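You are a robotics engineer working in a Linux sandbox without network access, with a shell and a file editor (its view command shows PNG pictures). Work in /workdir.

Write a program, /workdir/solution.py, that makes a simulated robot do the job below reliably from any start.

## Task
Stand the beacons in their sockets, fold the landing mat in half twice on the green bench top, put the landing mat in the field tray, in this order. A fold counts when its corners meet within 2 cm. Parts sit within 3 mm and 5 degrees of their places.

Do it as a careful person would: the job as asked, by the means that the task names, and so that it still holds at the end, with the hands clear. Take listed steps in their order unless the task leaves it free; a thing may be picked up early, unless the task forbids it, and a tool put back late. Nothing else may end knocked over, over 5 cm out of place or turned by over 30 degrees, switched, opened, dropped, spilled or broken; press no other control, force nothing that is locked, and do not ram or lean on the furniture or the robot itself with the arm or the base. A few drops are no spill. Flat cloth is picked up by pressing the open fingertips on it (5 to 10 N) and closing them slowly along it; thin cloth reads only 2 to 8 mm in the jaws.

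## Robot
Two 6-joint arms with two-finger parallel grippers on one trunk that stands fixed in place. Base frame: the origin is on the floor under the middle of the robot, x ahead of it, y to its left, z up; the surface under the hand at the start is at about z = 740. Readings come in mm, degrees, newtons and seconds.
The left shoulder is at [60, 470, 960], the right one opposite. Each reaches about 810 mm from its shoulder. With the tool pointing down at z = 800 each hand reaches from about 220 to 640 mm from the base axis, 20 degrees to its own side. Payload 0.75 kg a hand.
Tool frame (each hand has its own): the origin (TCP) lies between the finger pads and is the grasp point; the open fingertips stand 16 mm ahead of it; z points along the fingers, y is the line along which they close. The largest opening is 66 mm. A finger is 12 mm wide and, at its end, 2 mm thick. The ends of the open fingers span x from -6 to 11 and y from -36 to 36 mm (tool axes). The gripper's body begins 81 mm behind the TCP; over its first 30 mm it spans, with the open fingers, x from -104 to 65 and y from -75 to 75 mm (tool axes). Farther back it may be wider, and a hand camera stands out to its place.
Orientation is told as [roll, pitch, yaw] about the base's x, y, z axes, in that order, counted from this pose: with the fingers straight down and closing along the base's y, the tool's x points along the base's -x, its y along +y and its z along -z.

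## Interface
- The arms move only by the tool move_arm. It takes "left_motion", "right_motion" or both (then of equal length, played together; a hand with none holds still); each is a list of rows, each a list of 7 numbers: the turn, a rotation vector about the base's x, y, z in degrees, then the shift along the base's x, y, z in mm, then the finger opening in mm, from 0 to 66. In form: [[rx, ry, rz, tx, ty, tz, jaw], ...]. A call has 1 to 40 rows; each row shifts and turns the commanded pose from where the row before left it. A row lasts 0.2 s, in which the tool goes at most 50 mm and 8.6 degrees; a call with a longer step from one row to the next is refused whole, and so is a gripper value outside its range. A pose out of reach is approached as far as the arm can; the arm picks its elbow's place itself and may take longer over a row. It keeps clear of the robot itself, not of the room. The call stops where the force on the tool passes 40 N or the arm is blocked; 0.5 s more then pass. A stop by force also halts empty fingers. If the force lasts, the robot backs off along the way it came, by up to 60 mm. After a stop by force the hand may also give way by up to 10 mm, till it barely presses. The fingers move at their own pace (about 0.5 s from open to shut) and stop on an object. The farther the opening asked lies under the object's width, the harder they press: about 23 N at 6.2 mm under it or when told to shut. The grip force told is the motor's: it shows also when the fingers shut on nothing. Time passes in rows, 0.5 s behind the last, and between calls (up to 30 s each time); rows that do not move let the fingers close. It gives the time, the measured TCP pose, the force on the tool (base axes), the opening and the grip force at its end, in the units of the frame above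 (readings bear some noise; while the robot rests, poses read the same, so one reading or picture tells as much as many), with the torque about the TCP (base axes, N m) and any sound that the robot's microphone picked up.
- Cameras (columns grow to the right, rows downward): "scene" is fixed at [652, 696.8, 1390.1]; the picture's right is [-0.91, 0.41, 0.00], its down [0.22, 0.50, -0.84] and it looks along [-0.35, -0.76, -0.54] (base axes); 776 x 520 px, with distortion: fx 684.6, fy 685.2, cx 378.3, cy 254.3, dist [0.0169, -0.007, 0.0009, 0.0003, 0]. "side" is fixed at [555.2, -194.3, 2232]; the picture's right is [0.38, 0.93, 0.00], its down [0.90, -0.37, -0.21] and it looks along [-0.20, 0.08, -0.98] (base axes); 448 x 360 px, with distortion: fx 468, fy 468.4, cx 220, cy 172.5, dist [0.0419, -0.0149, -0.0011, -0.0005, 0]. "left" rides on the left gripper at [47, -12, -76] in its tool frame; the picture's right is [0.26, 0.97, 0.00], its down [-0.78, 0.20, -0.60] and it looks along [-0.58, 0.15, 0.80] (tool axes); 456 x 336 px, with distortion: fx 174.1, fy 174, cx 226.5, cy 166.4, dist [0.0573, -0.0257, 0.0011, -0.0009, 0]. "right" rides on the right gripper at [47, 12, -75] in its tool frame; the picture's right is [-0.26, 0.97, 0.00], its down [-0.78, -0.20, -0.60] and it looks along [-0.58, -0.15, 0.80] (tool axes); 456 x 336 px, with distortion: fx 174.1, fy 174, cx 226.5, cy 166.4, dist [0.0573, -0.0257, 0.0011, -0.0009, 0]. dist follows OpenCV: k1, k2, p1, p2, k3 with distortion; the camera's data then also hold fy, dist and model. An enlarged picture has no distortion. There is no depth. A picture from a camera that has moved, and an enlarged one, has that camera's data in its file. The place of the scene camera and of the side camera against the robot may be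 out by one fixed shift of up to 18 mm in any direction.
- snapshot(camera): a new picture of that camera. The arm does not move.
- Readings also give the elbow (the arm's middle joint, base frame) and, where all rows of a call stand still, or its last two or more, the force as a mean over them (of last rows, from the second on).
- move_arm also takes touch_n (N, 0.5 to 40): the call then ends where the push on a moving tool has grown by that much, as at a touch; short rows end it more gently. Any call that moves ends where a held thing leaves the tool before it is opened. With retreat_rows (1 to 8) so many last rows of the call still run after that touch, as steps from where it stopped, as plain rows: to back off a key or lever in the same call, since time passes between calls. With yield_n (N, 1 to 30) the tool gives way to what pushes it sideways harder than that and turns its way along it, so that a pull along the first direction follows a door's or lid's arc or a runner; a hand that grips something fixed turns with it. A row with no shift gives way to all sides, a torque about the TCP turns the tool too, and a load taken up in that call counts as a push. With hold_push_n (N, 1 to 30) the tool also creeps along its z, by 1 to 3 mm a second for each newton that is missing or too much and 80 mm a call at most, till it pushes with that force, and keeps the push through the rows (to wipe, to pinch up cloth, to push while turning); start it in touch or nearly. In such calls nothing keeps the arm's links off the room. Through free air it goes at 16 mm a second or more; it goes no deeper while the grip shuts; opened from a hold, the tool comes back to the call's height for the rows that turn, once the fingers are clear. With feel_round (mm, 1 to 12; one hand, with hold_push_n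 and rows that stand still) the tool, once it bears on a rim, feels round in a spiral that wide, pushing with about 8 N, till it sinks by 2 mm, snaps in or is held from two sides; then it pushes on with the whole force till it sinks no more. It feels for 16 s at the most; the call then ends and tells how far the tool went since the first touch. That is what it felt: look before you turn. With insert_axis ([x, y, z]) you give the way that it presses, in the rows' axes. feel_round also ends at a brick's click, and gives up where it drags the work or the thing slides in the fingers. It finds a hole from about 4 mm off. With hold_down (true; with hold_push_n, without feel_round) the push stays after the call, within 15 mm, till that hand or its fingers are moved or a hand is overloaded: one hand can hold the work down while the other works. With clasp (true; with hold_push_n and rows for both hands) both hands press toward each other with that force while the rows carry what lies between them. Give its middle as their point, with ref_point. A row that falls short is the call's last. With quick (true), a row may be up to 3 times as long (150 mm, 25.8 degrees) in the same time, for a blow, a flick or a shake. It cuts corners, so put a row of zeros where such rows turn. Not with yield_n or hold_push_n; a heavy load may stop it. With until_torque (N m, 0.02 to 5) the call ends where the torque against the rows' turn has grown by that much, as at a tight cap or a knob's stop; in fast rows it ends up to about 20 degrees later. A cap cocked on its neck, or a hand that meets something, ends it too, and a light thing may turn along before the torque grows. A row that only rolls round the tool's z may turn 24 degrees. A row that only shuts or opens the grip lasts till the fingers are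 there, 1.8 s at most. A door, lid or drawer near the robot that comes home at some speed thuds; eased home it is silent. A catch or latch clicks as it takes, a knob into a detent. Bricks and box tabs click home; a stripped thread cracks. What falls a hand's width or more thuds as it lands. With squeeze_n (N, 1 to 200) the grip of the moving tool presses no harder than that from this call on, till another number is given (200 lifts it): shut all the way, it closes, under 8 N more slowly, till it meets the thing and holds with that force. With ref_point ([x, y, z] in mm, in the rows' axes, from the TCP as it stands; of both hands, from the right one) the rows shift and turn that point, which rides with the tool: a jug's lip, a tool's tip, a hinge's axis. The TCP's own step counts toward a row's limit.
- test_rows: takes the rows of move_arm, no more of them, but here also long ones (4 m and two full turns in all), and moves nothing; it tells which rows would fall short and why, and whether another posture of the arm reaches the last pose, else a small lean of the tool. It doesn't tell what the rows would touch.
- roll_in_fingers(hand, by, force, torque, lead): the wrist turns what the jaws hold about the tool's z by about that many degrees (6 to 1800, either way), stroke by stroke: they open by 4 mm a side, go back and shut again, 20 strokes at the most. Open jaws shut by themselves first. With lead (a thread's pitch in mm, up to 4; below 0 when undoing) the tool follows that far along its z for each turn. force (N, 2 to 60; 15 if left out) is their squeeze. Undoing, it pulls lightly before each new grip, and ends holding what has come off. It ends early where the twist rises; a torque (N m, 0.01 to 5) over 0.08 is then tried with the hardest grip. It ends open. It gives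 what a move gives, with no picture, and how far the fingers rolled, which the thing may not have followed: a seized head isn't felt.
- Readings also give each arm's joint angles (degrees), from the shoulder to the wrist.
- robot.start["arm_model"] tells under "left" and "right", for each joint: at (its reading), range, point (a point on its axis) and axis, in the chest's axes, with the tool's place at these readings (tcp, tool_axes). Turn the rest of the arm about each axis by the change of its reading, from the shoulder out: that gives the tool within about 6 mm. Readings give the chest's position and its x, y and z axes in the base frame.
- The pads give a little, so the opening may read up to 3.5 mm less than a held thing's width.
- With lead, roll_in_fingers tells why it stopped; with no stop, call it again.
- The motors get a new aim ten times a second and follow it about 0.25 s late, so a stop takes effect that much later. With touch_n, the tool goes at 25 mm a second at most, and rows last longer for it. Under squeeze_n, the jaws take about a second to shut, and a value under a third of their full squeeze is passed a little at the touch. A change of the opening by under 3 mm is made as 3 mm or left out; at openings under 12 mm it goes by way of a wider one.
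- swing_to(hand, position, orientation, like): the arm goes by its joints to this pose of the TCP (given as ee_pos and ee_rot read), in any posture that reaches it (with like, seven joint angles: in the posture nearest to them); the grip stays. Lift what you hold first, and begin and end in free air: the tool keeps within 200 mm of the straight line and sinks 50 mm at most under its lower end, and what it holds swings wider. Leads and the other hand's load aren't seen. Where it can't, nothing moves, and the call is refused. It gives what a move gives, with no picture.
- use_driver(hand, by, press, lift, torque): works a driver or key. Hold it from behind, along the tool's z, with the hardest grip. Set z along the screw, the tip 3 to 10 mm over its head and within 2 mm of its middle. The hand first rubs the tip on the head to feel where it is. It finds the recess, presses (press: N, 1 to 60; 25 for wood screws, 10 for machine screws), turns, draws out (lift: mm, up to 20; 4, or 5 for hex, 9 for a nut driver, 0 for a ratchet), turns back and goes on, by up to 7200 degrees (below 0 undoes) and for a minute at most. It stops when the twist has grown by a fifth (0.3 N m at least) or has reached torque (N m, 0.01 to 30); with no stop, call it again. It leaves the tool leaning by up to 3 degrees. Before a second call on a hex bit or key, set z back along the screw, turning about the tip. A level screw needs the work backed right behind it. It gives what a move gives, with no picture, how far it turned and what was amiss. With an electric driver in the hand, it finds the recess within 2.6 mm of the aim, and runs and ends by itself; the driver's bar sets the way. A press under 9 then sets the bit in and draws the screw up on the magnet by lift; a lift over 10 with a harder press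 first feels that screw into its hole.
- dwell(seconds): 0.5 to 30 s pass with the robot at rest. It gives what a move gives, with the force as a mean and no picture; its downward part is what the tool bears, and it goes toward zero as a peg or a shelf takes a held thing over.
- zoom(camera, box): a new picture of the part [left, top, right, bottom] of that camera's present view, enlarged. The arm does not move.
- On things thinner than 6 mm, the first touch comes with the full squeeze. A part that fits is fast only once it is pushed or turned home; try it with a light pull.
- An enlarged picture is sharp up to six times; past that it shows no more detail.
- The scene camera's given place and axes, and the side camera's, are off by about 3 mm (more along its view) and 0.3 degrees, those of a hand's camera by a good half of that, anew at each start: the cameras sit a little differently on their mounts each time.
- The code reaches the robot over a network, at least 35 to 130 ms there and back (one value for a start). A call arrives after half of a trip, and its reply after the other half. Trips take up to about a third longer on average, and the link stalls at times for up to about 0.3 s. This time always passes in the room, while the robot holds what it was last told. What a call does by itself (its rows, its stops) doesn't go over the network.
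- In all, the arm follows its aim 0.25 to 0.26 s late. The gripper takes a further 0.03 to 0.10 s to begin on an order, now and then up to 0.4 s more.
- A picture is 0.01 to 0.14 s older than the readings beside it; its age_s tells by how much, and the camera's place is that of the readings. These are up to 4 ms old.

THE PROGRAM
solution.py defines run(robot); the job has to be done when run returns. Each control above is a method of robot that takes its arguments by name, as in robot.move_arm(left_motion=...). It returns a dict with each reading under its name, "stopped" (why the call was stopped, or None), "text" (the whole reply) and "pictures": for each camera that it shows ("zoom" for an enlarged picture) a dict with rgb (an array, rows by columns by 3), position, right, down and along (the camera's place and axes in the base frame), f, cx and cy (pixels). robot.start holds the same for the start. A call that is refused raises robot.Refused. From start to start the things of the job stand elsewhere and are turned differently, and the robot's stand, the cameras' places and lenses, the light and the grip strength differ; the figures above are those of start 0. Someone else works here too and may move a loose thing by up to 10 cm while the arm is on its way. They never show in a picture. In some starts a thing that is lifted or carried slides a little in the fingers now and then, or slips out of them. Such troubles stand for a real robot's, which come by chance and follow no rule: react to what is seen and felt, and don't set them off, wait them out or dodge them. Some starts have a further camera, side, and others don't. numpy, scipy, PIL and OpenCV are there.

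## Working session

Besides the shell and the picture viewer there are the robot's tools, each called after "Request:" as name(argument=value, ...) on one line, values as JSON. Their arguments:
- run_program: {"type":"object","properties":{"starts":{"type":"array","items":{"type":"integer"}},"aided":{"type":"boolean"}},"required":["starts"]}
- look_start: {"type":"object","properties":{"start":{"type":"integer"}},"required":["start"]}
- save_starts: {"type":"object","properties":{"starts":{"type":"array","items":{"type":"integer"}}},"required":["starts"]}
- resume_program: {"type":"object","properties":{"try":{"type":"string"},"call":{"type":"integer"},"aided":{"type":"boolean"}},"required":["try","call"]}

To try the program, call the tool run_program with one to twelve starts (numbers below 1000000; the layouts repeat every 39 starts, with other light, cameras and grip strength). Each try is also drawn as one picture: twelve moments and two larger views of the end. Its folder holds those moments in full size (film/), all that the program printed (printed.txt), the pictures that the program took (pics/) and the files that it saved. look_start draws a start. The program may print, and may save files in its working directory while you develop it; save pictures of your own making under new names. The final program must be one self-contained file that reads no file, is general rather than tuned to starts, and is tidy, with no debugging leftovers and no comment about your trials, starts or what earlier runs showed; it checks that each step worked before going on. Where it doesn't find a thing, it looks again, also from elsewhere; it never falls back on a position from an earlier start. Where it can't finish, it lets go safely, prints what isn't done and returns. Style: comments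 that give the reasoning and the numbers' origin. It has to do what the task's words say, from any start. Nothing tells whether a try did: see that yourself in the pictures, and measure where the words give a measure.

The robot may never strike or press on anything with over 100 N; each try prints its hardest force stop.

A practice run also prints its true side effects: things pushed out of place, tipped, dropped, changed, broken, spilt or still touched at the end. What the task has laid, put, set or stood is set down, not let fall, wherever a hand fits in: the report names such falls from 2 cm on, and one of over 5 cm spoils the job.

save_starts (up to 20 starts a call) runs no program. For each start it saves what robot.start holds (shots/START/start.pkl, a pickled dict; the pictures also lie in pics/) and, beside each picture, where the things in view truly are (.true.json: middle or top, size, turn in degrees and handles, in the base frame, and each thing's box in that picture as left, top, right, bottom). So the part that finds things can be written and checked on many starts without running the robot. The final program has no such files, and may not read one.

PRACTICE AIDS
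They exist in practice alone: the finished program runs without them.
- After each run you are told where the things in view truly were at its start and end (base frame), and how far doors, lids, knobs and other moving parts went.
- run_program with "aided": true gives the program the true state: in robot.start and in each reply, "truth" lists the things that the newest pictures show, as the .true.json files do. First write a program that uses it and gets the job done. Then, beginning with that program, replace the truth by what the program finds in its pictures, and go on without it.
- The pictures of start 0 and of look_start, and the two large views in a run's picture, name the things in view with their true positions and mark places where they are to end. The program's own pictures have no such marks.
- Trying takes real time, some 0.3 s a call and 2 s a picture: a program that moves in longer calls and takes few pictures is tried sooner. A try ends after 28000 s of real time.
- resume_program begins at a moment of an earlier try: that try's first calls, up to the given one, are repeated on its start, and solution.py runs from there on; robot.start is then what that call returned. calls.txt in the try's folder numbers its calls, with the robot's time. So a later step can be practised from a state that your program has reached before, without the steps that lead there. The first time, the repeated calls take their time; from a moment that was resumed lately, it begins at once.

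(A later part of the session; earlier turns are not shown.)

View /workdir/view/a.png

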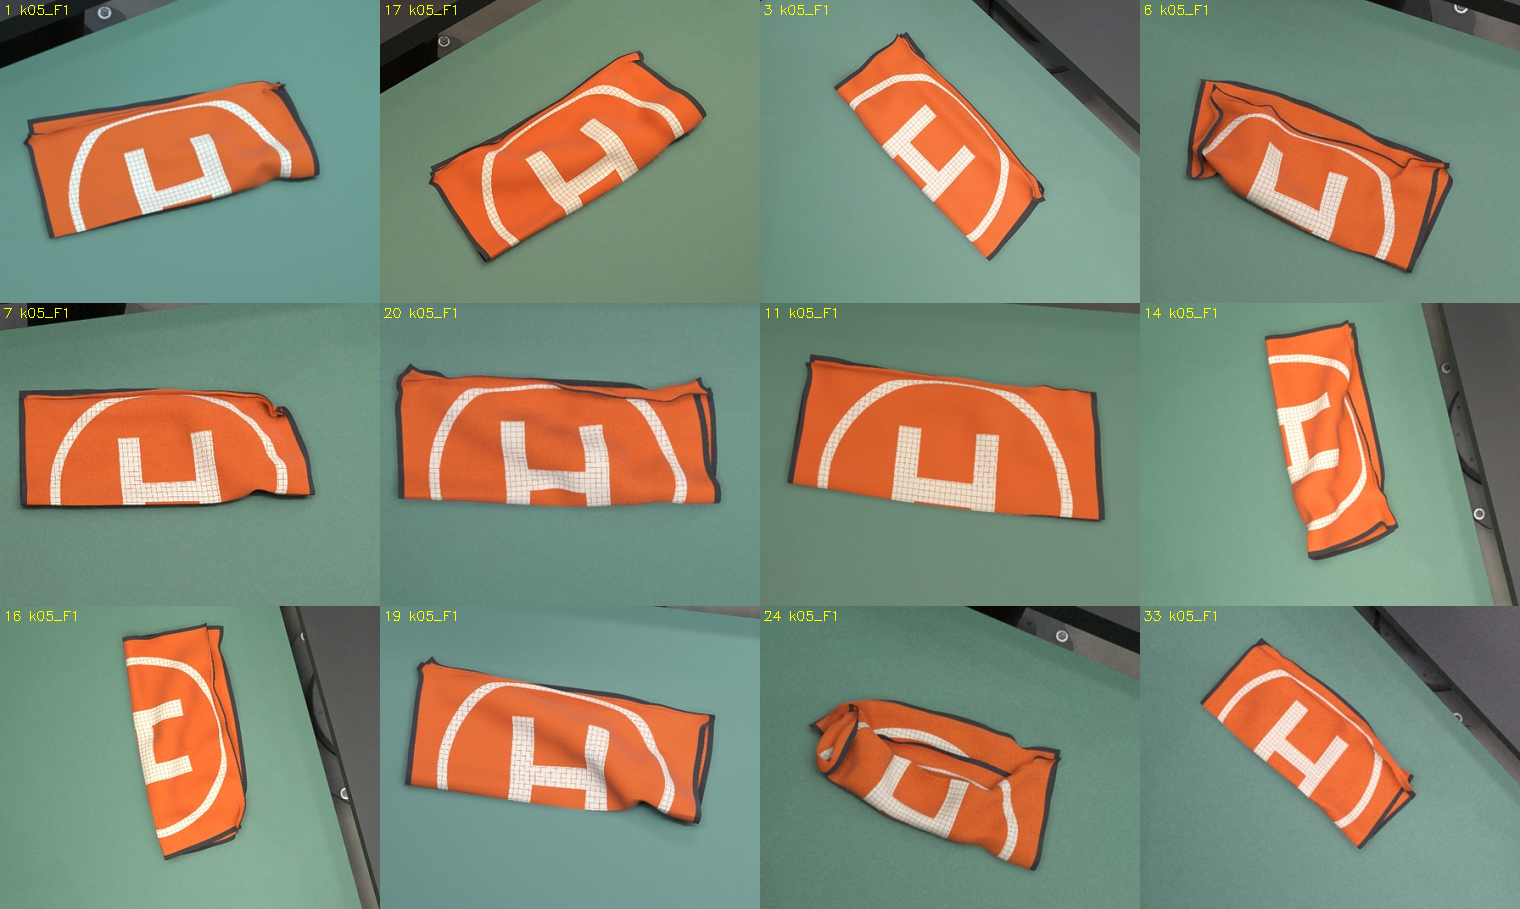

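```bash
cd /workdir && cat dev/e22.py dev/e24.py; for r in 029 035 036; do for d in runs/${r}_start*; do echo "$d $(grep -E '^VAR' $d/log.txt | cut -c1-80) | $(grep -E 'FOLD1' $d/log.txt | cut -c1-100|head -1) | $(grep -E '^F2=' $d/log.txt | cut -c1-130|head -1)"; done; done; sed -n '/def near_holds/,/def draw_clear/p;/def spread/,/def end_holds/p' dev/old_60_036.py
```

```text
STARTS = [1, 17, 3, 6, 7, 20, 11, 14, 16, 19, 24, 33]
def run(robot):
    try: job(robot)
    except Trouble as t: say('GAVE UP', t); print('GAVE UP', t)
def job(robot):
    n = STARTS.index(which(robot)); DEV['quiet'] = True
    DEV['jaws1'] = 54.0; DEV['inset'] = (13.0, 9.0)[n // 6]; DEV['sjaws'] = 32.0; DEV['over'] = (58, 44)[n // 2 % 2]
    DEV['low'], DEV['flop'], DEV['wipe'] = ((9, 12, 36), (4, 18, 48))[n % 2]
    DEV['jaws2'] = (66.0, 56.0)[n // 3 % 2]
    second = ((11, 14, 40), (6, 22, 54), (9, 3, 0))[n % 3]
    say('VAR inset', DEV['inset'], 'low', DEV['low'], 'jaws2', DEV['jaws2'], 'second', second, 'over', DEV['over'])
    rig = Rig(robot); room = Room(rig); room.survey(); set_frame(room, room.look_at_mat())
    Beacons(rig, room).run(); say('BEACONS done', rig.readings['clock'])
    f = Folding(rig, room)
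    f.fold_once()
    strip = f.look((200, -200), (600, 320)); t = own(); dev_state(rig, 'F1', (270, -140), (490, 250))
    say('FOLD1 err', rnd(t[0] - t[3]), rnd(t[1] - t[2]), 'open', opened())
    DEV['low'], DEV['flop'], DEV['wipe'] = second
    f.fold_again(strip)
    def look(tag, low=(200, -260), high=(560, 200)):
        packet = f.look(low, high); c = packet.outline.mean(0); dev_state(rig, tag, c - 110, c + 110); report(tag + '='); return packet
    packet = look('F2')
    if spread(own()) > 80: raise Trouble('fold 2')
    f.stow(packet, way(90)); c = room.tray.middle; look('IN', c - 140, c + 140)
STARTS = [1, 17, 3, 6, 7, 20, 11, 14, 16, 19, 24, 33]
def run(robot):
    try: job(robot)
    except Trouble as t: say('GAVE UP', t); print('GAVE UP', t)
def job(robot):
    n = STARTS.index(which(robot)); DEV['quiet'] = True
    DEV['jaws2'] = 56.0; DEV['ahead'] = dict(left=0, right=5)
    DEV['tilt'], DEV['low2'], DEV['wipe2'] = ((40, 10, (44, 26)), (0, 12, (38, 3)))[n % 2]
    DEV['open2'] = (12, 20)[n // 2 % 2]; DEV['over'] = (44, 60)[n // 6]
    say('VAR tilt', DEV['tilt'], 'open2', DEV['open2'], 'over', DEV['over'])
    rig = Rig(robot); room = Room(rig); room.survey(); set_frame(room, room.look_at_mat())
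    Beacons(rig, room).run(); say('BEACONS done', rig.readings['clock'])
    f = Folding(rig, room)
    f.fold_once()
    strip = f.look((200, -200), (600, 320)); t = own(); dev_state(rig, 'F1', (270, -140), (520, 280))
    say('FOLD1 err', rnd(t[0] - t[3]), rnd(t[1] - t[2]), 'open', opened())
    f.fold_again(strip)
    def look(tag, low=(200, -260), high=(560, 200)):
        packet = f.look(low, high); c = packet.outline.mean(0); dev_state(rig, tag, c - 125, c + 125); report(tag + '='); return packet
    packet = look('F2')
    if spread(own()) > 120: raise Trouble('fold 2')
    f.stow(packet, way(90)); c = room.tray.middle; look('IN', c - 140, c + 140)
runs/029_start1 VAR A back 60.0 38 | FOLD1 err [7, 0, 14] [2, 5, 9] open 0.44 | F2= [[45, -2, 14], [25, -12, 3], [1, -5, 12], [-72, 20, 0]] at [360, 6] spread 120 flat 119 open 0.2
runs/029_start11 VAR A fore 52.0 38 | FOLD1 err [1, -2, 2] [3, 14, 10] open 0.46 | F2= [[17, -6, 3], [5, -22, 0], [-21, 25, 0], [-1, 3, 0]] at [416, 14] spread 55 flat 55 open 0.2
runs/029_start14 VAR B fore 52.0 38 | FOLD1 err [7, -9, 0] [-4, 2, 11] open 0.45 | F2= [[-14, -14, 11], [-19, -38, 16], [19, -1, 0], [14, 52, 3]] at [427, -66] spread 97 flat 96 open 0.22
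runs/029_start16 VAR A back 60.0 30 | FOLD1 err [22, -3, 2] [7, 8, 20] open 0.45 | F2= [[35, 15, 0], [-9, -26, 0], [1, 21, 0], [-27, -9, 1]] at [369, -6] spread 67 flat 67 open 0.18
runs/029_start17 VAR B back 60.0 38 | FOLD1 err [5, 1, 6] [-1, 3, 9] open 0.43 | F2= [[-6, -15, 11], [-5, 15, 6], [13, -8, 5], [-1, 9, 13]] at [420, -86] spread 30 flat 30 open 0.18
runs/029_start19 VAR B back 60.0 30 | FOLD1 err [3, -2, 9] [-3, 4, 11] open 0.45 | F2= [[-5, -8, 7], [-1, 19, 5], [11, -12, 0], [-4, 1, 1]] at [403, -106] spread 33 flat 32 open 0.18
runs/029_start20 VAR B back 52.0 38 | FOLD1 err [11, -1, 2] [9, 2, 4] open 0.45 | F2= [[-9, -88, 2], [-10, -51, 4], [-12, 76, 0], [30, 64, 39]] at [419, -22] spread 164 flat 164 open 0.21
runs/029_start24 VAR A fore 60.0 30 | FOLD1 err [-3, 3, 2] [11, 8, 10] open 0.43 | F2= [[8, -14, 11], [38, -15, 0], [6, 14, 0], [-53, 16, 0]] at [401, 19] spread 96 flat 96 open 0.21
runs/029_start3 VAR A fore 60.0 38 | FOLD1 err [-3, -1, 4] [-23, 5, 7] open 0.45 | F2= [[-13, -1, 16], [-9, -20, 0], [22, 13, 0], [-1, 8, 6]] at [429, -4] spread 45 flat 45 open 0.17
runs/029_start33 VAR B fore 60.0 30 | FOLD1 err [9, 0, 0] [-18, 5, 8] open 0.43 | F2= [[0, -21, 0], [-38, -1, 0], [13, 5, 0], [26, 18, 16]] at [411, -66] spread 69 flat 67 open 0.19
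runs/029_start6 VAR B fore 60.0 38 | FOLD1 err [-4, -5, 1] [0, 4, 3] open 0.43 | F2= [[2, 10, 10], [-4, -11, 0], [-4, -19, 11], [5, 20, 11]] at [399, -110] spread 40 flat 40 open 0.18
runs/029_start7 VAR A back 52.0 38 | FOLD1 err [-1, -2, 8] [17, 16, 4] open 0.45 | F2= [[12, -8, 12], [17, -38, 0], [3, 27, 13], [-31, 19, 9]] at [391, 10] spread 75 flat 74 open 0.21
runs/035_start1 VAR push 2.0 lane 9.0 wipe 25 stow d | FOLD1 err [10, -8, 2] [-5, 15, 8] open 0.38 | F2= [[3, 0, 1], [-21, 8, 11], [5, 7, 11], [13, -16, 2]] at [434, 122] spread 43 flat 42 open 0.13
runs/035_start11 VAR push 2.0 lane 18.0 wipe 25 stow d | FOLD1 err [-25, -4, 1] [-9, -9, 10] open 0.43 | F2= [[-10, 5, 1], [0, 1, 11], [10, -13, 9], [1, 6, 0]] at [554, 178] spread 29 flat 28 open 0.14
runs/035_start14 VAR push 5.0 lane 18.0 wipe 25 stow c | FOLD1 err [-22, -27, 13] [-38, -17, 1] open 0.32 | F2= [[-41, 25, 2], [-3, 2, 2], [56, -64, 0], [-13, 36, 0]] at [440, 125] spread 132 flat 132 open 0.11
runs/035_start16 VAR push 2.0 lane 9.0 wipe 0 stow a | FOLD1 err [-27, -12, 2] [2, -6, 11] open 0.42 | F2= [[-33, -5, 6], [11, 2, 16], [17, -1, 10], [5, 3, 0]] at [413, 149] spread 50 flat 50 open 0.14
runs/035_start17 VAR push 5.0 lane 9.0 wipe 25 stow c | FOLD1 err [-5, -36, 6] [-26, -19, 2] open 0.34 | F2= [[-26, -25, 4], [23, 14, 0], [35, 39, 2], [-33, -27, 0]] at [460, 130] spread 95 flat 95 open 0.15
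runs/035_start19 VAR push 5.0 lane 9.0 wipe 0 stow d | FOLD1 err [-29, -8, 2] [-24, -8, 5] open 0.4 | F2= [[-46, -8, 3], [3, -1, 7], [30, 10, 5], [14, -1, 0]] at [428, 140] spread 79 flat 79 open 0.14
runs/035_start20 VAR push 5.0 lane 9.0 wipe 25 stow h | FOLD1 err [-29, -17, 8] [-16, 17, 3] open 0.4 | F2= [[-23, 63, 0], [30, 2, 7], [-18, -96, 7], [10, 31, 0]] at [427, 72] spread 159 flat 159 open 0.16
runs/035_start24 VAR push 2.0 lane 18.0 wipe 0 stow c | FOLD1 err [2, -5, 4] [-2, 9, 9] open 0.38 | F2= [[-15, 31, 12], [-3, -2, 9], [6, -4, 4], [11, -24, 0]] at [466, 111] spread 63 flat 62 open 0.12
runs/035_start3 VAR push 2.0 lane 18.0 wipe 25 stow a | FOLD1 err [-18, 0, 0] [-11, 11, -1] open 0.39 | F2= [[-28, 45, 0], [1, -15, 3], [29, -37, 28], [-3, 8, 0]] at [494, 143] spread 104 flat 100 open 0.13
runs/035_start33 VAR push 5.0 lane 18.0 wipe 0 stow h | FOLD1 err [-28, -21, 7] [-20, -13, 6] open 0.35 | 
runs/035_start6 VAR push 5.0 lane 18.0 wipe 25 stow d | FOLD1 err [-41, -7, 9] [-8, -5, 12] open 0.4 | F2= [[-48, -44, 1], [17, 42, 0], [49, 30, 0], [-18, -29, 0]] at [419, 115] spread 121 flat 121 open 0.17
runs/035_start7 VAR push 2.0 lane 9.0 wipe 25 stow c | FOLD1 err [-26, -13, 9] [-1, 5, 1] open 0.44 | 
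runs/036_start1 VAR tilt 40 open2 12 over 44 | FOLD1 err [3, 0, 0] [14, 2, 11] open 0.45 | F2= [[-2, 5, 1], [24, 23, 7], [-13, -18, 15], [-9, -10, 0]] at [488, 94] spread 56 flat 55 open 0.21
runs/036_start11 VAR tilt 40 open2 20 over 60 | FOLD1 err [-4, 5, 3] [-2, 2, 11] open 0.48 | F2= [[2, -18, 1], [-8, 31, 13], [3, 14, 13], [3, -27, 0]] at [501, 77] spread 60 flat 59 open 0.22
runs/036_start14 VAR tilt 0 open2 20 over 60 | FOLD1 err [-15, 1, 0] [-5, 9, 7] open 0.45 | F2= [[-8, 15, 1], [-1, -10, 9], [10, -14, 6], [-2, 8, 0]] at [443, 35] spread 35 flat 34 open 0.17
runs/036_start16 VAR tilt 40 open2 12 over 60 | FOLD1 err [20, -2, 0] [2, 10, 15] open 0.41 | 
runs/036_start17 VAR tilt 0 open2 12 over 44 | FOLD1 err [15, -5, 3] [1, -4, 9] open 0.45 | F2= [[-3, -11, 1], [9, 19, 17], [11, 1, 12], [-17, -9, 0]] at [468, 72] spread 41 flat 38 open 0.2
runs/036_start19 VAR tilt 0 open2 12 over 60 | FOLD1 err [9, 2, 0] [-4, -3, 9] open 0.44 | F2= [[0, -3, 0], [1, 17, 22], [12, -8, 11], [-12, -7, 0]] at [480, 106] spread 35 flat 27 open 0.22
runs/036_start20 VAR tilt 0 open2 12 over 44 | FOLD1 err [22, -10, 6] [9, 1, 11] open 0.45 | F2= [[17, 8, 4], [22, 14, 13], [-24, -46, 2], [-16, 24, 0]] at [492, 73] spread 76 flat 76 open 0.21
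runs/036_start24 VAR tilt 40 open2 20 over 60 | FOLD1 err [2, -3, 1] [3, 2, 11] open 0.45 | F2= [[-7, -1, 0], [4, 25, 3], [3, -13, 6], [0, -10, 0]] at [490, 82] spread 38 flat 38 open 0.21
runs/036_start3 VAR tilt 40 open2 20 over 44 | FOLD1 err [11, 0, 7] [10, 4, 0] open 0.45 | F2= [[26, 30, 1], [63, 26, 14], [-109, -74, 27], [21, 19, 0]] at [442, 90] spread 199 flat 199 open 0.2
runs/036_start33 VAR tilt 0 open2 20 over 60 | FOLD1 err [-11, -7, 2] [29, 0, 4] open 0.41 | F2= [[25, 0, 2], [19, 6, 15], [-4, -17, 3], [-39, 11, 0]] at [498, 107] spread 65 flat 65 open 0.22
runs/036_start6 VAR tilt 0 open2 20 over 44 | FOLD1 err [19, -4, 0] [-6, -3, 5] open 0.44 | F2= [[5, -1, 0], [4, 4, 10], [6, -11, 6], [-16, 8, 0]] at [498, 67] spread 29 flat 28 open 0.19
runs/036_start7 VAR tilt 40 open2 12 over 44 | FOLD1 err [1, -7, 4] [-16, -1, 7] open 0.43 | 
    def near_holds(mat):
        corners = sorted(sorted(mat.corners(), key=lambda c: c.tip[0])[:2], key=lambda c: -c.tip[1])
        return {side: Hold(c.tip, way(heading_of(c.inward) - 45 * OUTWARD[side]),
                           way(heading_of(c.inward) + 45 * OUTWARD[side]), jaws={'left': 54.0, 'right': PINCH_JAWS}[side]).within_reach(side)
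                for side, c in zip(SIDES, corners)}

    def draw_clear(self, mat, holds, lack):
    def spread(self, span):
        """Hang the mat up, far out, and draw it toward the robot so that it lands edge first.
        Returns its far corners."""
        rig = self.rig

        def both(x, height, slack=0.0):
            return {side: reaching(side, np.array([x, MIDLINE + out * (span - slack) / 2, BENCH + height]),
                                   tool_axes(-90 * out)) for side, out in OUTWARD.items()}

        self.move([{side: rig.pose(side).shifted([30, 0, 130]) for side in SIDES}], step=30.0)
        self.move([both(420, 300, 20), both(490, 375, 10), both(590, 365)], step=30.0)
        rig.hold_still(SIDES, 5)
        self.move([both(487, 285), both(390, 220), both(262, 105)], step=25.0)
        dev_state(rig, 'LAID', (350, -160), (600, 340))  #DEV
        far = {}
        for side, out in OUTWARD.items():
            guess = np.array([FAR_EDGE + 30, MIDLINE + out * (MAT / 2 - 5)])
            tips = (corner_near(rig.fixed_view(name, box(guess - 120, guess + 120)), guess, np.array([1.0, out]), 90)
                    for name in rig.fixed)
            far[side] = next((tip for tip in tips if tip is not None), guess)
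        draw = {side: np.array([np.clip(FAR_EDGE + 9 * out - 3 - far[side][0], -65, 0), 0.0]) for side, out in OUTWARD.items()}
        say('FAR', rnd(list(far.values())), 'draw', rnd(list(draw.values())))  #DEV
        self.move([{side: rig.pose(side).shifted(at_height(draw[side], 0)) for side in SIDES}], step=20.0)
        return {side: far[side] + draw[side] for side in SIDES}

    # ---- folding

    def fold_over(self, targets, length, over):
        """Bring the held edge over the far one, `length` of cloth away, along an arc about the
        crease that is to form. `targets` are the far corners, each with its way out, for the hands
        that look for them; `over(back, height)` gives both poses that far short of the targets."""
        rig = self.rig

        def arc(angle):
            forward, height = (length / 2 - 14) * way(angle)
            return length / 2 - forward, height

        for points, radius in (((arc(100), arc(80)), 70), ((arc(50),), 45), (((36, 58),), 22)):
            self.move([over(*point) for point in points], step=22.0)
            for side, (guess, outward) in targets.items():
                tip = corner_near(rig.hand_view(side)[0], guess, outward, radius)
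                targets[side] = guess if tip is None else tip, outward
                say('AIM', side, tip is not None, rnd(targets[side][0]), 'nearest true', rnd(min(own()[:, :2] - targets[side][0], key=norm)))  #DEV

    def lower(self, over, back, height):
        self.move([over(back + 6, 30)], step=18.0)
        self.move([over(back, height + 5)])
        self.rig.settle(over(back, height), within=2.5, degrees=2, tries=2)
        self.check(SIDES)
        dev_state(self.rig, 'BEFORE', hands=['right']); say('  off', rnd([self.rig.pose(s).p - over(back, height)[s].p for s in SIDES]))  #DEV

    def wipe(self, jaws, shift):
        """Let go and brush the pleat over, so that it is not left to chance which way it falls."""
        rig = self.rig
        rig.set_jaws(dict.fromkeys(SIDES, jaws))
        goals = {side: rig.pose(side).shifted(shift) for side in SIDES}
        if rig.go(goals, step=9.0):
            for side in SIDES:
                rig.go({side: goals[side]}, step=9.0)
        dev_state(rig, 'WIPED', hands=['right'])  #DEV
        rig.rise(SIDES, 90, 20.0)

    def fold_once(self):
        holds = self.take_near_edge()
        span = MAT - sum(hold.inset for hold in holds.values())
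        far = self.spread(span - 3)
        targets = {side: (far[side], np.array([1.0, out])) for side, out in OUTWARD.items()}
        tabs = {"left": holds["left"].inset - 4, "right": holds["right"].inset - 4}

        def along():
            return unit(targets["left"][0] - targets["right"][0])

        def over(back, height):
            extra = max(0.0, norm(targets["left"][0] - targets["right"][0]) - sum(tabs.values()) - span) / 2
            return {side: reaching(side, at_height(targets[side][0] - out * (tabs[side] + extra) * along()
                                                   + (back - DEV['ahead'][side]) * left_of(along()), BENCH + height),
                                   tool_axes(heading_of(-out * along()))) for side, out in OUTWARD.items()}

        self.fold_over(targets, MAT - holds["left"].bite, over)
        self.lower(over, 11, 9)
        self.wipe(10, at_height(-36 * left_of(along()), 0))

    def end_holds(self, strip):
```

```bash
cd /workdir && sed -n '/def near_holds/,/def draw_clear/p;/def spread/,/# ---- folding/p' dev/old_60_030.py; for s in 11 17 7 3 20; do echo "== $s"; grep -E "^(LAID|BEFORE|WIPED|F1|FOLD1|DRAWN|F2|DOWN|SHUT|EASED|SPINE|S0|IN)" runs/030_start$s/log.txt | cut -c1-230; done
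```

```text
    def near_holds(mat):
        corners = sorted(sorted(mat.corners(), key=lambda c: c.tip[0])[:2], key=lambda c: -c.tip[1])
        return {side: Hold(c.tip, way(heading_of(c.inward) - 45 * OUTWARD[side]),
                           way(heading_of(c.inward) + 45 * OUTWARD[side]), DEV['inset'], jaws=DEV['jaws1']).within_reach(side)
                for side, c in zip(SIDES, corners)}

    def draw_clear(self, mat, holds, lack):
    def spread(self, span):
        """Hang the mat up, far out, and draw it toward the robot so that it lands edge first."""
        def both(x, height, slack=0.0):
            return {side: reaching(side, np.array([x, MIDLINE + out * (span - slack) / 2, BENCH + height]),
                                   tool_axes(-90 * out)) for side, out in OUTWARD.items()}

        self.move([{side: self.rig.pose(side).shifted([30, 0, 130]) for side in SIDES}], step=30.0)
        self.move([both(420, 300, 20), both(490, 375, 10), both(575, 365)], step=30.0)
        self.rig.hold_still(SIDES, 5)
        self.move([both(472, 285), both(270, 150), both(208, 140)], step=25.0)
        dev_state(self.rig, 'LAID', (350, -160), (560, 340))  #DEV

    # ---- folding
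== 11
LAID [[206, 240, 141], [212, -111, 136], [471, -108, 0], [462, 237, 1]] tips [[208, 238, 136], [211, -99, 135]] far 344 open 0.74
BEFORE [[452, 224, 13], [451, -102, 8], [469, -108, 0], [460, 231, 0]] tips [[451, 222, 9], [453, -90, 9]] far 338 open 0.47
WIPED [[459, 231, 2], [464, -103, 13], [469, -109, 0], [457, 236, 0]] tips [[480, 223, 6], [487, -89, 9]] far 345 open 0.47
F1 [[458, 231, 1], [464, -103, 13], [469, -109, 0], [457, 236, 0]] tips [[241, 619, 314], [241, -619, 316]] far 345 open 0.47
FOLD1 err [1, -5, 1] [-5, 6, 13] open 0.47
F2 holds [[322, -108], [454, -106]] [36, 0] gap 45 spare [7, 49] stand 26
DRAWN [[425, 67, 5], [481, -161, 142], [478, -161, 128], [424, 72, 0]] tips [[335, -194, 127], [466, -159, 129]] far 271 open 0.33
BEFORE [[423, 64, 1], [419, 48, 18], [415, 53, 5], [425, 65, 0]] tips [[282, 23, 50], [406, 52, 7]] far 16 open 0.18
WIPED [[424, 64, 1], [417, 55, 21], [414, 51, 14], [426, 65, 0]] tips [[282, 23, 48], [409, 56, 10]] far 23 open 0.19
F2 [[425, 64, 1], [414, 78, 9], [413, 65, 15], [427, 65, 0]] tips [[235, 611, 317], [242, -618, 326]] far 20 open 0.2
F2= [[5, -4, 1], [-6, 10, 9], [-7, -3, 15], [7, -3, 0]] at [420, 68] spread 21 flat 18 open 0.2
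SPINE [[431, 48, 0], [423, 61, 8], [422, 50, 16], [432, 48, 0]] tips [[235, 614, 319], [377, -65, 21]] far 18 open 0.18
IN [[434, -367, 4], [442, -362, 9], [458, -394, 18], [425, -388, 4]] tips [[235, 614, 318], [245, -624, 301]] far 36 open 0.16
IN= [[-6, 11, 4], [2, 16, 9], [18, -16, 18], [-15, -10, 4]] at [440, -378] spread 39 flat 36 open 0.16
== 17
LAID [[205, 250, 146], [210, -103, 142], [430, -109, 0], [427, 240, 1]] tips [[208, 239, 139], [208, -97, 138]] far 348 open 0.63
BEFORE [[396, 235, 10], [399, -101, 6], [419, -110, 0], [413, 239, 1]] tips [[393, 223, 4], [394, -94, 3]] far 348 open 0.42
WIPED [[412, 240, 2], [443, -89, 5], [422, -109, 0], [412, 241, 0]] tips [[440, 223, 4], [441, -93, 3]] far 349 open 0.44
F1 [[411, 240, 1], [435, -94, 11], [422, -109, 0], [412, 241, 0]] tips [[242, 620, 311], [241, -617, 314]] far 349 open 0.44
FOLD1 err [-1, -1, 1] [13, 15, 11] open 0.44
F2 holds [[291, -111], [422, -96]] [20, -12] gap 26 spare [6, 30] stand 13
DRAWN [[410, 70, 2], [439, -162, 147], [429, -162, 128], [410, 70, 0]] tips [[296, -179, 113], [426, -159, 129]] far 265 open 0.31
BEFORE [[419, 62, 2], [419, 30, 25], [407, 33, 7], [416, 59, 0]] tips [[277, 28, 4], [401, 35, 4]] far 28 open 0.19
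WIPED [[423, 97, 3], [415, 73, 30], [403, 81, 14], [417, 90, 0]] tips [[270, 78, 0], [399, 90, 9]] far 21 open 0.16
F2 [[420, 98, 2], [427, 114, 1], [410, 94, 15], [418, 91, 0]] tips [[240, 615, 308], [239, -618, 323]] far 17 open 0.19
F2= [[1, -1, 2], [8, 15, 1], [-9, -5, 15], [-1, -8, 0]] at [419, 99] spread 30 flat 26 open 0.19
SPINE [[419, 65, 2], [434, 79, 6], [418, 58, 15], [417, 57, 0]] tips [[239, 617, 311], [359, -26, 17]] far 15 open 0.15
IN [[452, -415, 6], [497, -408, 13], [487, -437, 16], [473, -428, 4]] tips [[239, 617, 311], [244, -626, 300]] far 20 open 0.15
IN= [[-25, 7, 6], [20, 14, 13], [10, -15, 16], [-4, -6, 4]] at [477, -422] spread 46 flat 46 open 0.15
== 7
LAID [[215, 248, 148], [210, -93, 158], [463, -104, 1], [461, 242, 0]] tips [[210, 235, 140], [209, -95, 137]] far 345 open 0.7
BEFORE [[438, 226, 18], [442, -84, 27], [457, -108, 0], [448, 243, 0]] tips [[436, 214, 10], [440, -88, 9]] far 350 open 0.45
WIPED [[448, 230, 6], [457, -91, 5], [457, -108, 0], [448, 242, 0]] tips [[471, 214, 8], [473, -87, 9]] far 349 open 0.45
F1 [[447, 231, 7], [457, -92, 5], [457, -108, 0], [449, 242, 0]] tips [[243, 618, 315], [239, -618, 318]] far 349 open 0.45
FOLD1 err [-2, -11, 7] [0, 16, 5] open 0.45
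F2 holds [[311, -108], [443, -99]] [36, 0] gap 46 spare [7, 55] stand 15
DRAWN [[420, 63, 1], [453, -160, 139], [464, -160, 134], [425, 71, 0]] tips [[324, -183, 143], [447, -157, 127]] far 269 open 0.32
BEFORE [[424, 60, 1], [416, 37, 17], [427, 38, 11], [428, 63, 0]] tips [[286, 35, 12], [409, 42, 7]] far 27 open 0.19
WIPED [[424, 60, 1], [413, 47, 17], [420, 54, 19], [428, 63, 0]] tips [[286, 38, 7], [409, 49, 7]] far 22 open 0.19
F2 [[424, 58, 1], [412, 61, 3], [425, 61, 8], [428, 61, 0]] tips [[239, 614, 312], [242, -613, 327]] far 8 open 0.19
F2= [[2, -2, 1], [-10, 1, 3], [3, 1, 8], [6, 1, 0]] at [423, 61] spread 16 flat 16 open 0.19
SPINE [[420, 42, 1], [408, 45, 2], [423, 42, 11], [424, 44, 0]] tips [[239, 617, 315], [349, -70, 19]] far 11 open 0.16
IN [[498, -411, 5], [485, -409, 5], [499, -413, 15], [493, -402, 4]] tips [[239, 617, 316], [245, -627, 300]] far 16 open 0.18
IN= [[4, -2, 5], [-9, 0, 5], [5, -4, 15], [-1, 7, 4]] at [494, -408] spread 18 flat 15 open 0.18
== 3
LAID [[208, 252, 145], [199, -96, 135], [459, -106, 0], [460, 249, 0]] tips [[206, 239, 139], [207, -96, 130]] far 355 open 0.73
BEFORE [[448, 243, 14], [441, -98, 13], [457, -106, 0], [457, 248, 0]] tips [[448, 233, 8], [444, -95, 8]] far 354 open 0.43
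WIPED [[457, 246, 6], [472, -94, 10], [462, -105, 0], [454, 250, 0]] tips [[479, 235, 7], [476, -98, 7]] far 355 open 0.45
F1 [[457, 246, 6], [471, -93, 6], [462, -105, 0], [454, 250, 0]] tips [[243, 621, 312], [239, -619, 314]] far 355 open 0.45
FOLD1 err [3, -4, 6] [9, 12, 6] open 0.45
F2 holds [[329, -108], [463, -95]] [36, 0] gap 48 spare [7, 35] stand 33
DRAWN [[441, 84, 2], [478, -159, 151], [470, -156, 130], [439, 83, 0]] tips [[342, -185, 112], [467, -158, 128]] far 274 open 0.32
BEFORE [[439, 79, 0], [443, 64, 32], [434, 77, 15], [441, 77, 0]] tips [[302, 64, 7], [426, 78, 9]] far 16 open 0.17
F2 [[441, 79, 1], [425, 120, 9], [426, 95, 15], [441, 77, 0]] tips [[236, 614, 312], [240, -615, 329]] far 27 open 0.21
F2= [[8, -13, 1], [-8, 27, 9], [-7, 2, 15], [8, -15, 0]] at [433, 93] spread 46 flat 45 open 0.21
SPINE [[445, 62, 0], [429, 103, 4], [433, 75, 16], [443, 60, 0]] tips [[236, 617, 314], [398, -43, 21]] far 24 open 0.18
IN [[447, -417, 4], [487, -411, 4], [487, -431, 16], [449, -429, 4]] tips [[235, 617, 314], [242, -627, 300]] far 39 open 0.17
IN= [[-21, 5, 4], [19, 11, 4], [20, -9, 16], [-18, -7, 4]] at [467, -422] spread 44 flat 42 open 0.17
== 20
LAID [[205, 241, 145], [210, -111, 145], [460, -108, 3], [453, 241, 0]] tips [[209, 237, 139], [209, -93, 133]] far 349 open 0.69
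BEFORE [[425, 230, 10], [428, -107, 15], [450, -110, 5], [438, 239, 0]] tips [[424, 223, 3], [430, -91, 3]] far 349 open 0.46
WIPED [[432, 236, 11], [431, -110, 12], [450, -110, 5], [439, 241, 0]] tips [[468, 224, 3], [475, -87, 4]] far 351 open 0.46
F1 [[432, 236, 11], [432, -110, 12], [450, -110, 6], [439, 241, 0]] tips [[240, 618, 313], [243, -624, 318]] far 351 open 0.46
FOLD1 err [-7, -5, 11] [-18, 0, 6] open 0.46
F2 holds [[303, -107], [436, -107]] [30, 0] gap 32 spare [9, 66] stand 14
DRAWN [[427, 87, 10], [446, -158, 134], [459, -158, 134], [433, 93, 0]] tips [[314, -180, 110], [445, -156, 129]] far 285 open 0.34
BEFORE [[434, 84, 2], [419, 81, 8], [432, 82, 8], [438, 84, 0]] tips [[294, 71, 8], [421, 81, 8]] far 10 open 0.2
F2 [[433, 79, 1], [413, 91, 16], [432, 92, 11], [438, 79, 0]] tips [[236, 615, 308], [235, -629, 299]] far 18 open 0.22
F2= [[4, -6, 1], [-16, 6, 16], [3, 7, 11], [9, -6, 0]] at [429, 85] spread 32 flat 28 open 0.22
SPINE [[429, 66, 0], [411, 79, 16], [430, 80, 10], [435, 64, 0]] tips [[237, 616, 310], [368, -47, 18]] far 19 open 0.2
IN [[484, -456, 4], [482, -443, 17], [501, -447, 13], [501, -463, 4]] tips [[237, 616, 310], [247, -625, 301]] far 18 open 0.2
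IN= [[-8, -4, 4], [-10, 9, 17], [9, 5, 13], [9, -11, 4]] at [492, -452] spread 31 flat 28 open 0.2
```

```bash
cd /workdir && cat dev/e25.py; for d in runs/037_start*; do echo "== $d"; grep -E "^(VAR|FOLD1|F2=|IN=|SQ|DOWN|SHUT|T[0-9]|G[0-9]|S[0-9])" $d/log.txt | cut -c1-190; done
```

```text
STARTS = [1, 17, 3, 6, 7, 20, 11, 14, 16, 19, 24, 33]
def run(robot):
    try: job(robot)
    except Trouble as t: say('GAVE UP', t); print('GAVE UP', t)
def job(robot):
    n = STARTS.index(which(robot)); DEV['quiet'] = True
    DEV['f1'] = ('rev', 'mid')[n % 2]; DEV['lift'] = (28, 48)[n // 2 % 2]; DEV['midjaws'] = 60.0; DEV['depth'] = 26; most = (30, 36, 24)[n // 4]
    say('VAR', DEV['f1'], DEV['lift'], most)
    rig = Rig(robot); room = Room(rig); room.survey(); set_frame(room, room.look_at_mat())
    Beacons(rig, room).run(); say('BEACONS done', rig.readings['clock'])
    f = Folding(rig, room)
    f.fold_once()
    strip = f.look((200, -300), (560, 200)); t = own(); dev_state(rig, 'F1', (260, -250), (490, 150))
    say('FOLD1 err', rnd(t[0] - t[3]), rnd(t[1] - t[2]), 'open', opened())
    f.fold_again(strip)
    def look(tag, low=(200, -260), high=(560, 160)):
        packet = f.look(low, high); c = own()[:, :2].mean(0) + [50, -50]; dev_state(rig, tag, c - 105, c + 105); report(tag + '='); return packet
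    packet = look('F2')
    if spread(own()) > 80: raise Trouble('fold 2')
    f.stow(packet); c = room.tray.middle; look('IN', c - 140, c + 140)
    a, b = np.array([-1.0, 0.0]), np.array([0.0, 1.0])
    for k in range(3):
        t = own()[:, :2]
        if spread(own()) <= 13: break
        u, v = (a, b) if np.ptp(t @ a) > np.ptp(t @ b) else (b, a)
        tip = (np.max(t @ u) - 2) * u + (np.clip(np.min(t @ v), t[np.argmax(t @ u)] @ v - 16, t[np.argmax(t @ u)] @ v - 4)) * v
        f.squeeze(tip, -u, float(np.clip(np.ptp(t @ u) + 6, 20, most)), 744.0, ['right'])
        rig.go({'right': rig.pose('right').shifted([0, 0, 50])}); dev_state(rig, 'Q%d' % k, hands=['right']); report('Q%d=' % k)
    look('END', c - 140, c + 140)
== runs/037_start1
VAR rev 28 30
FOLD1 err [7, 1, -1] [-5, 0, 7] open 0.43
F2= [[37, 32, 11], [13, -4, 7], [-38, -17, 11], [-13, -10, 11]] at [310, -5] spread 90 flat 90 open 0.23
== runs/037_start11
VAR rev 48 36
FOLD1 err [-1, -3, 10] [4, 12, 16] open 0.44
F2= [[-17, -1, 10], [47, -21, 0], [-14, 22, 0], [-17, -1, 2]] at [310, -4] spread 74 flat 74 open 0.19
S0= [[-23, -11, 3], [52, -14, 0], [-12, 26, 0], [-17, 0, 0]] at [308, -21] spread 75 flat 75 open 0.17
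IN= [[-21, -24, 9], [45, 15, 4], [-10, 18, 5], [-14, -10, 4]] at [364, -432] spread 77 flat 77 open 0.17
== runs/037_start14
VAR mid 48 36
FOLD1 err [-36, 9, 2] [-76, -6, 0] open 0.47
F2= [[-48, 2, 2], [-26, -46, 0], [36, 20, 1], [39, 24, 0]] at [330, -3] spread 96 flat 96 open 0.2
== runs/037_start16
VAR rev 28 24
FOLD1 err [6, -5, 13] [-21, 15, -15] open 0.41
F2= [[-14, -3, 11], [30, -2, 13], [6, 15, 7], [-23, -9, 0]] at [305, 1] spread 55 flat 53 open 0.17
S0= [[-16, -7, 13], [34, 1, 15], [6, 16, 9], [-24, -10, 0]] at [307, -12] spread 60 flat 58 open 0.17
IN= [[-43, -50, 9], [25, -2, 19], [31, 45, 4], [-13, 8, 6]] at [355, -398] spread 120 flat 120 open 0.17
== runs/037_start17
VAR mid 28 30
FOLD1 err [-90, -4, 0] [-80, -6, 0] open 0.44
F2= [[-71, -6, 0], [-7, -13, 7], [36, 3, 15], [41, 16, 4]] at [339, 2] spread 114 flat 114 open 0.19
== runs/037_start19
VAR mid 28 24
FOLD1 err [-4, 7, 1] [-63, -5, 0] open 0.39
F2= [[2, 28, 0], [-16, -33, 0], [11, -3, 9], [3, 9, 0]] at [329, -14] spread 64 flat 64 open 0.15
S0= [[-1, 27, 0], [-13, -30, 0], [11, -5, 9], [3, 8, 2]] at [326, -29] spread 57 flat 57 open 0.13
IN= [[0, 22, 4], [-6, -12, 5], [6, -11, 7], [1, 0, 4]] at [379, -428] spread 35 flat 35 open 0.14
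== runs/037_start20
VAR mid 28 36
FOLD1 err [-87, 49, -11] [-72, 10, -1] open 0.41
F2= [[-27, 19, 4], [-32, -28, 11], [12, 11, 4], [48, -2, 36]] at [347, 7] spread 88 flat 84 open 0.17
== runs/037_start24
VAR rev 48 24
FOLD1 err [4, 1, 10] [2, 3, 0] open 0.45
F2= [[-13, 27, 14], [26, -57, 0], [-8, -1, 3], [-5, 30, 9]] at [305, -31] spread 94 flat 93 open 0.18
== runs/037_start3
VAR rev 48 30
FOLD1 err [14, -2, 4] [-9, 6, 13] open 0.47
F2= [[-77, -10, 3], [-61, -48, 0], [65, -10, 0], [74, 67, 43]] at [359, -2] spread 183 flat 178 open 0.22
== runs/037_start33
VAR mid 48 24
FOLD1 err [-37, 21, 0] [-51, 11, 0] open 0.44
== runs/037_start6
VAR mid 48 30
FOLD1 err [-59, 19, 4] [-36, 21, -1] open 0.42
F2= [[-78, -24, 0], [20, -45, 4], [35, 46, 0], [23, 24, 7]] at [343, -21] spread 132 flat 132 open 0.18
== runs/037_start7
VAR rev 28 36
FOLD1 err [-1, 2, 4] [20, -1, 0] open 0.43
F2= [[55, 45, 2], [-19, -11, 15], [-79, -66, 0], [43, 31, 6]] at [349, -10] spread 174 flat 174 open 0.22
```

```bash
cd /workdir && cat dev/e19.py; for d in runs/027_start*; do echo "== $d"; grep -E "^(VAR|[A-Za-z0-9]+=)" $d/log.txt | cut -c1-170; done
```

```text
STARTS = [1, 17, 3, 6, 7, 20, 11, 14, 16, 19, 24, 33]
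def run(robot):
    try: job(robot)
    except Trouble as t: say('GAVE UP', t); print('GAVE UP', t)
def job(robot):
    n = STARTS.index(which(robot)); DEV['quiet'] = True
    DEV['beyond'] = dict(left=-5, right=11); DEV['shift'] = 4; DEV['midjaws'] = 58.0; DEV['taut'] = (0, 8)[n // 6]; DEV['gjaws'] = 50.0; DEV['sjaws'] = (30.0, 38.0)[n // 3 % 2]
    kinds = (('d', 'v'), ('x', 'y'), ('xo', 'yo'))[n % 3]
    say('VAR', kinds, DEV['taut'], DEV['sjaws'])
    rig = Rig(robot); room = Room(rig); room.survey(); set_frame(room, room.look_at_mat())
    Beacons(rig, room).run(); say('BEACONS done', rig.readings['clock'])
    f = Folding(rig, room)
    lower = f.fold_once()
    strip = f.look((200, -300), (600, 200)); t = own(); dev_state(rig, 'F1', (290, -250), (510, 130))
    say('FOLD1 err', rnd(t[0] - t[3]), rnd(t[1] - t[2]), 'open', opened())
    f.fold_again(strip, lower)
    def look(tag, low=(220, -280), high=(580, 180)):
        packet = f.look(low, high); c = own()[:, :2].mean(0) - 25; dev_state(rig, tag, c - 85, c + 85); report(tag + '='); return packet
    packet = look('F2')
    if spread(own()) > 90: raise Trouble('fold 2')
    DEV['down'] = True
    for k, kind in enumerate(kinds):
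        f.close_corners(packet, 'left', kind); packet = look('G%d' % k)
    DEV['down'] = False
    f.stow(packet); c = room.tray.middle; look('IN', c - 140, c + 140)
== runs/027_start1
VAR ('d', 'v') 0 30.0
F2= [[11, -2, 3], [-9, -4, 0], [-4, 15, 10], [1, -9, 3]] at [447, 9] spread 26 flat 25 open 0.19
G0= [[9, 0, 10], [0, 0, 0], [-14, 7, 6], [6, -6, 2]] at [438, 13] spread 25 flat 24 open 0.18
G1= [[10, 1, 3], [3, -5, 0], [-14, 8, 8], [0, -4, 4]] at [431, 18] spread 25 flat 25 open 0.17
IN= [[13, -5, 5], [-4, 7, 5], [-13, 4, 15], [3, -6, 8]] at [443, -392] spread 29 flat 27 open 0.16
== runs/027_start11
VAR ('d', 'v') 8 30.0
F2= [[2, 2, 12], [-10, -6, 0], [10, 1, 9], [-3, 2, 8]] at [469, 6] spread 23 flat 22 open 0.19
G0= [[-6, 7, 1], [-1, 1, 0], [10, 2, 0], [-4, -9, 5]] at [453, -7] spread 19 flat 18 open 0.16
G1= [[-5, 7, 1], [-1, 0, 0], [10, 1, 0], [-4, -9, 6]] at [454, -7] spread 19 flat 18 open 0.16
IN= [[-6, -3, 10], [-7, 5, 8], [12, 7, 4], [1, -10, 8]] at [432, -414] spread 21 flat 20 open 0.15
== runs/027_start14
VAR ('x', 'y') 8 30.0
F2= [[39, 1, 1], [14, -15, 1], [-25, 7, 0], [-27, 8, 0]] at [428, 15] spread 66 flat 66 open 0.2
G0= [[17, -6, 0], [11, -16, 0], [-9, 9, 0], [-20, 13, 0]] at [443, 14] spread 42 flat 42 open 0.18
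G1= [[21, -24, 24], [2, -8, 0], [-6, 13, 0], [-17, 19, 0]] at [442, 16] spread 63 flat 58 open 0.18
IN= [[41, -30, 29], [-10, -16, 5], [-13, 19, 4], [-18, 27, 4]] at [414, -437] spread 86 flat 82 open 0.16
== runs/027_start16
VAR ('xo', 'yo') 8 30.0
F2= [[25, 7, 0], [-31, -7, 0], [-5, -7, 1], [11, 6, 0]] at [440, 6] spread 57 flat 57 open 0.19
G0= [[20, 9, 0], [-10, -5, 0], [-9, -9, 5], [-1, 5, 0]] at [438, 4] spread 33 flat 33 open 0.18
G1= [[6, 15, 0], [-5, -1, 0], [2, 2, 3], [-4, -15, 2]] at [437, -12] spread 32 flat 32 open 0.16
IN= [[4, 19, 4], [-5, -3, 4], [5, -1, 9], [-5, -16, 5]] at [445, -410] spread 35 flat 35 open 0.16
== runs/027_start17
VAR ('x', 'y') 0 30.0
F2= [[1, -5, 18], [0, -10, 9], [7, 18, 23], [-9, -2, 11]] at [421, 19] spread 32 flat 29 open 0.19
G0= [[11, -5, 14], [6, -8, 5], [-11, 16, 7], [-6, -2, 18]] at [425, 20] spread 31 flat 30 open 0.18
G1= [[-1, 7, 9], [6, -1, 1], [-1, -1, 12], [-4, -6, 17]] at [419, 24] spread 20 flat 13 open 0.17
IN= [[5, 9, 16], [6, -1, 9], [-8, 1, 22], [-4, -8, 24]] at [447, -389] spread 21 flat 19 open 0.16
== runs/027_start19
VAR ('d', 'v') 8 38.0
F2= [[16, 11, 9], [-19, -19, 0], [10, -4, 2], [-6, 11, 0]] at [447, -3] spread 47 flat 46 open 0.17
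G0= [[4, 9, 4], [-8, -4, 0], [1, -14, 4], [3, 10, 0]] at [444, -6] spread 25 flat 24 open 0.16
G1= [[5, 9, 4], [-8, -4, 0], [0, -14, 4], [4, 10, 0]] at [444, -6] spread 25 flat 24 open 0.16
IN= [[3, 10, 9], [-4, 4, 4], [5, -20, 7], [-3, 7, 4]] at [440, -429] spread 30 flat 30 open 0.14
== runs/027_start20
VAR ('xo', 'yo') 0 38.0
F2= [[17, -2, 11], [-18, -17, 9], [6, 11, 0], [-5, 9, 11]] at [449, 12] spread 38 flat 38 open 0.18
G0= [[11, 1, 1], [-9, -17, 1], [1, 9, 5], [-2, 7, 9]] at [447, 9] spread 28 flat 28 open 0.16
G1= [[8, -8, 1], [-13, -10, 0], [6, 5, 2], [-1, 13, 7]] at [451, 0] spread 26 flat 25 open 0.14
IN= [[-2, -6, 5], [-3, -2, 4], [8, 1, 8], [-3, 7, 11]] at [452, -476] spread 14 flat 13 open 0.13
== runs/027_start24
VAR ('x', 'y') 8 38.0
F2= [[81, -2, 0], [-12, -41, 2], [-7, 19, 7], [-63, 24, 3]] at [396, 15] spread 147 flat 146 open 0.21
== runs/027_start3
VAR ('xo', 'yo') 0 30.0
F2= [[74, -5, 4], [-18, 5, 0], [-15, -19, 0], [-41, 19, 1]] at [409, 11] spread 117 flat 117 open 0.21
== runs/027_start33
VAR ('xo', 'yo') 8 38.0
F2= [[31, 13, 14], [-16, -27, 0], [-7, 10, 0], [-7, 5, 1]] at [406, 0] spread 63 flat 61 open 0.18
G0= [[10, 9, 6], [-15, -27, 0], [2, 12, 0], [3, 5, 0]] at [409, 0] spread 44 flat 44 open 0.16
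G1= [[10, -8, 14], [-15, -19, 0], [2, 16, 0], [3, 12, 0]] at [409, 5] spread 39 flat 39 open 0.16
IN= [[7, -14, 8], [-17, -1, 4], [6, 10, 4], [3, 5, 6]] at [439, -420] spread 28 flat 27 open 0.14
== runs/027_start6
VAR ('d', 'v') 0 38.0
F2= [[-4, 10, 17], [-13, -1, 0], [18, -1, 6], [0, -9, 6]] at [412, 9] spread 32 flat 31 open 0.17
G0= [[-15, -3, 16], [1, 20, 0], [9, -10, 1], [4, -8, 5]] at [404, -6] spread 31 flat 30 open 0.15
G1= [[-16, -4, 17], [6, 15, 0], [6, -8, 2], [4, -4, 5]] at [399, -3] spread 33 flat 28 open 0.15
IN= [[-12, 1, 22], [0, 19, 4], [5, -11, 6], [7, -9, 6]] at [438, -434] spread 30 flat 29 open 0.13
== runs/027_start7
VAR ('x', 'y') 0 38.0
F2= [[62, 10, 3], [24, -4, 0], [-40, -32, 7], [-45, 27, 0]] at [389, 5] spread 111 flat 111 open 0.23
```

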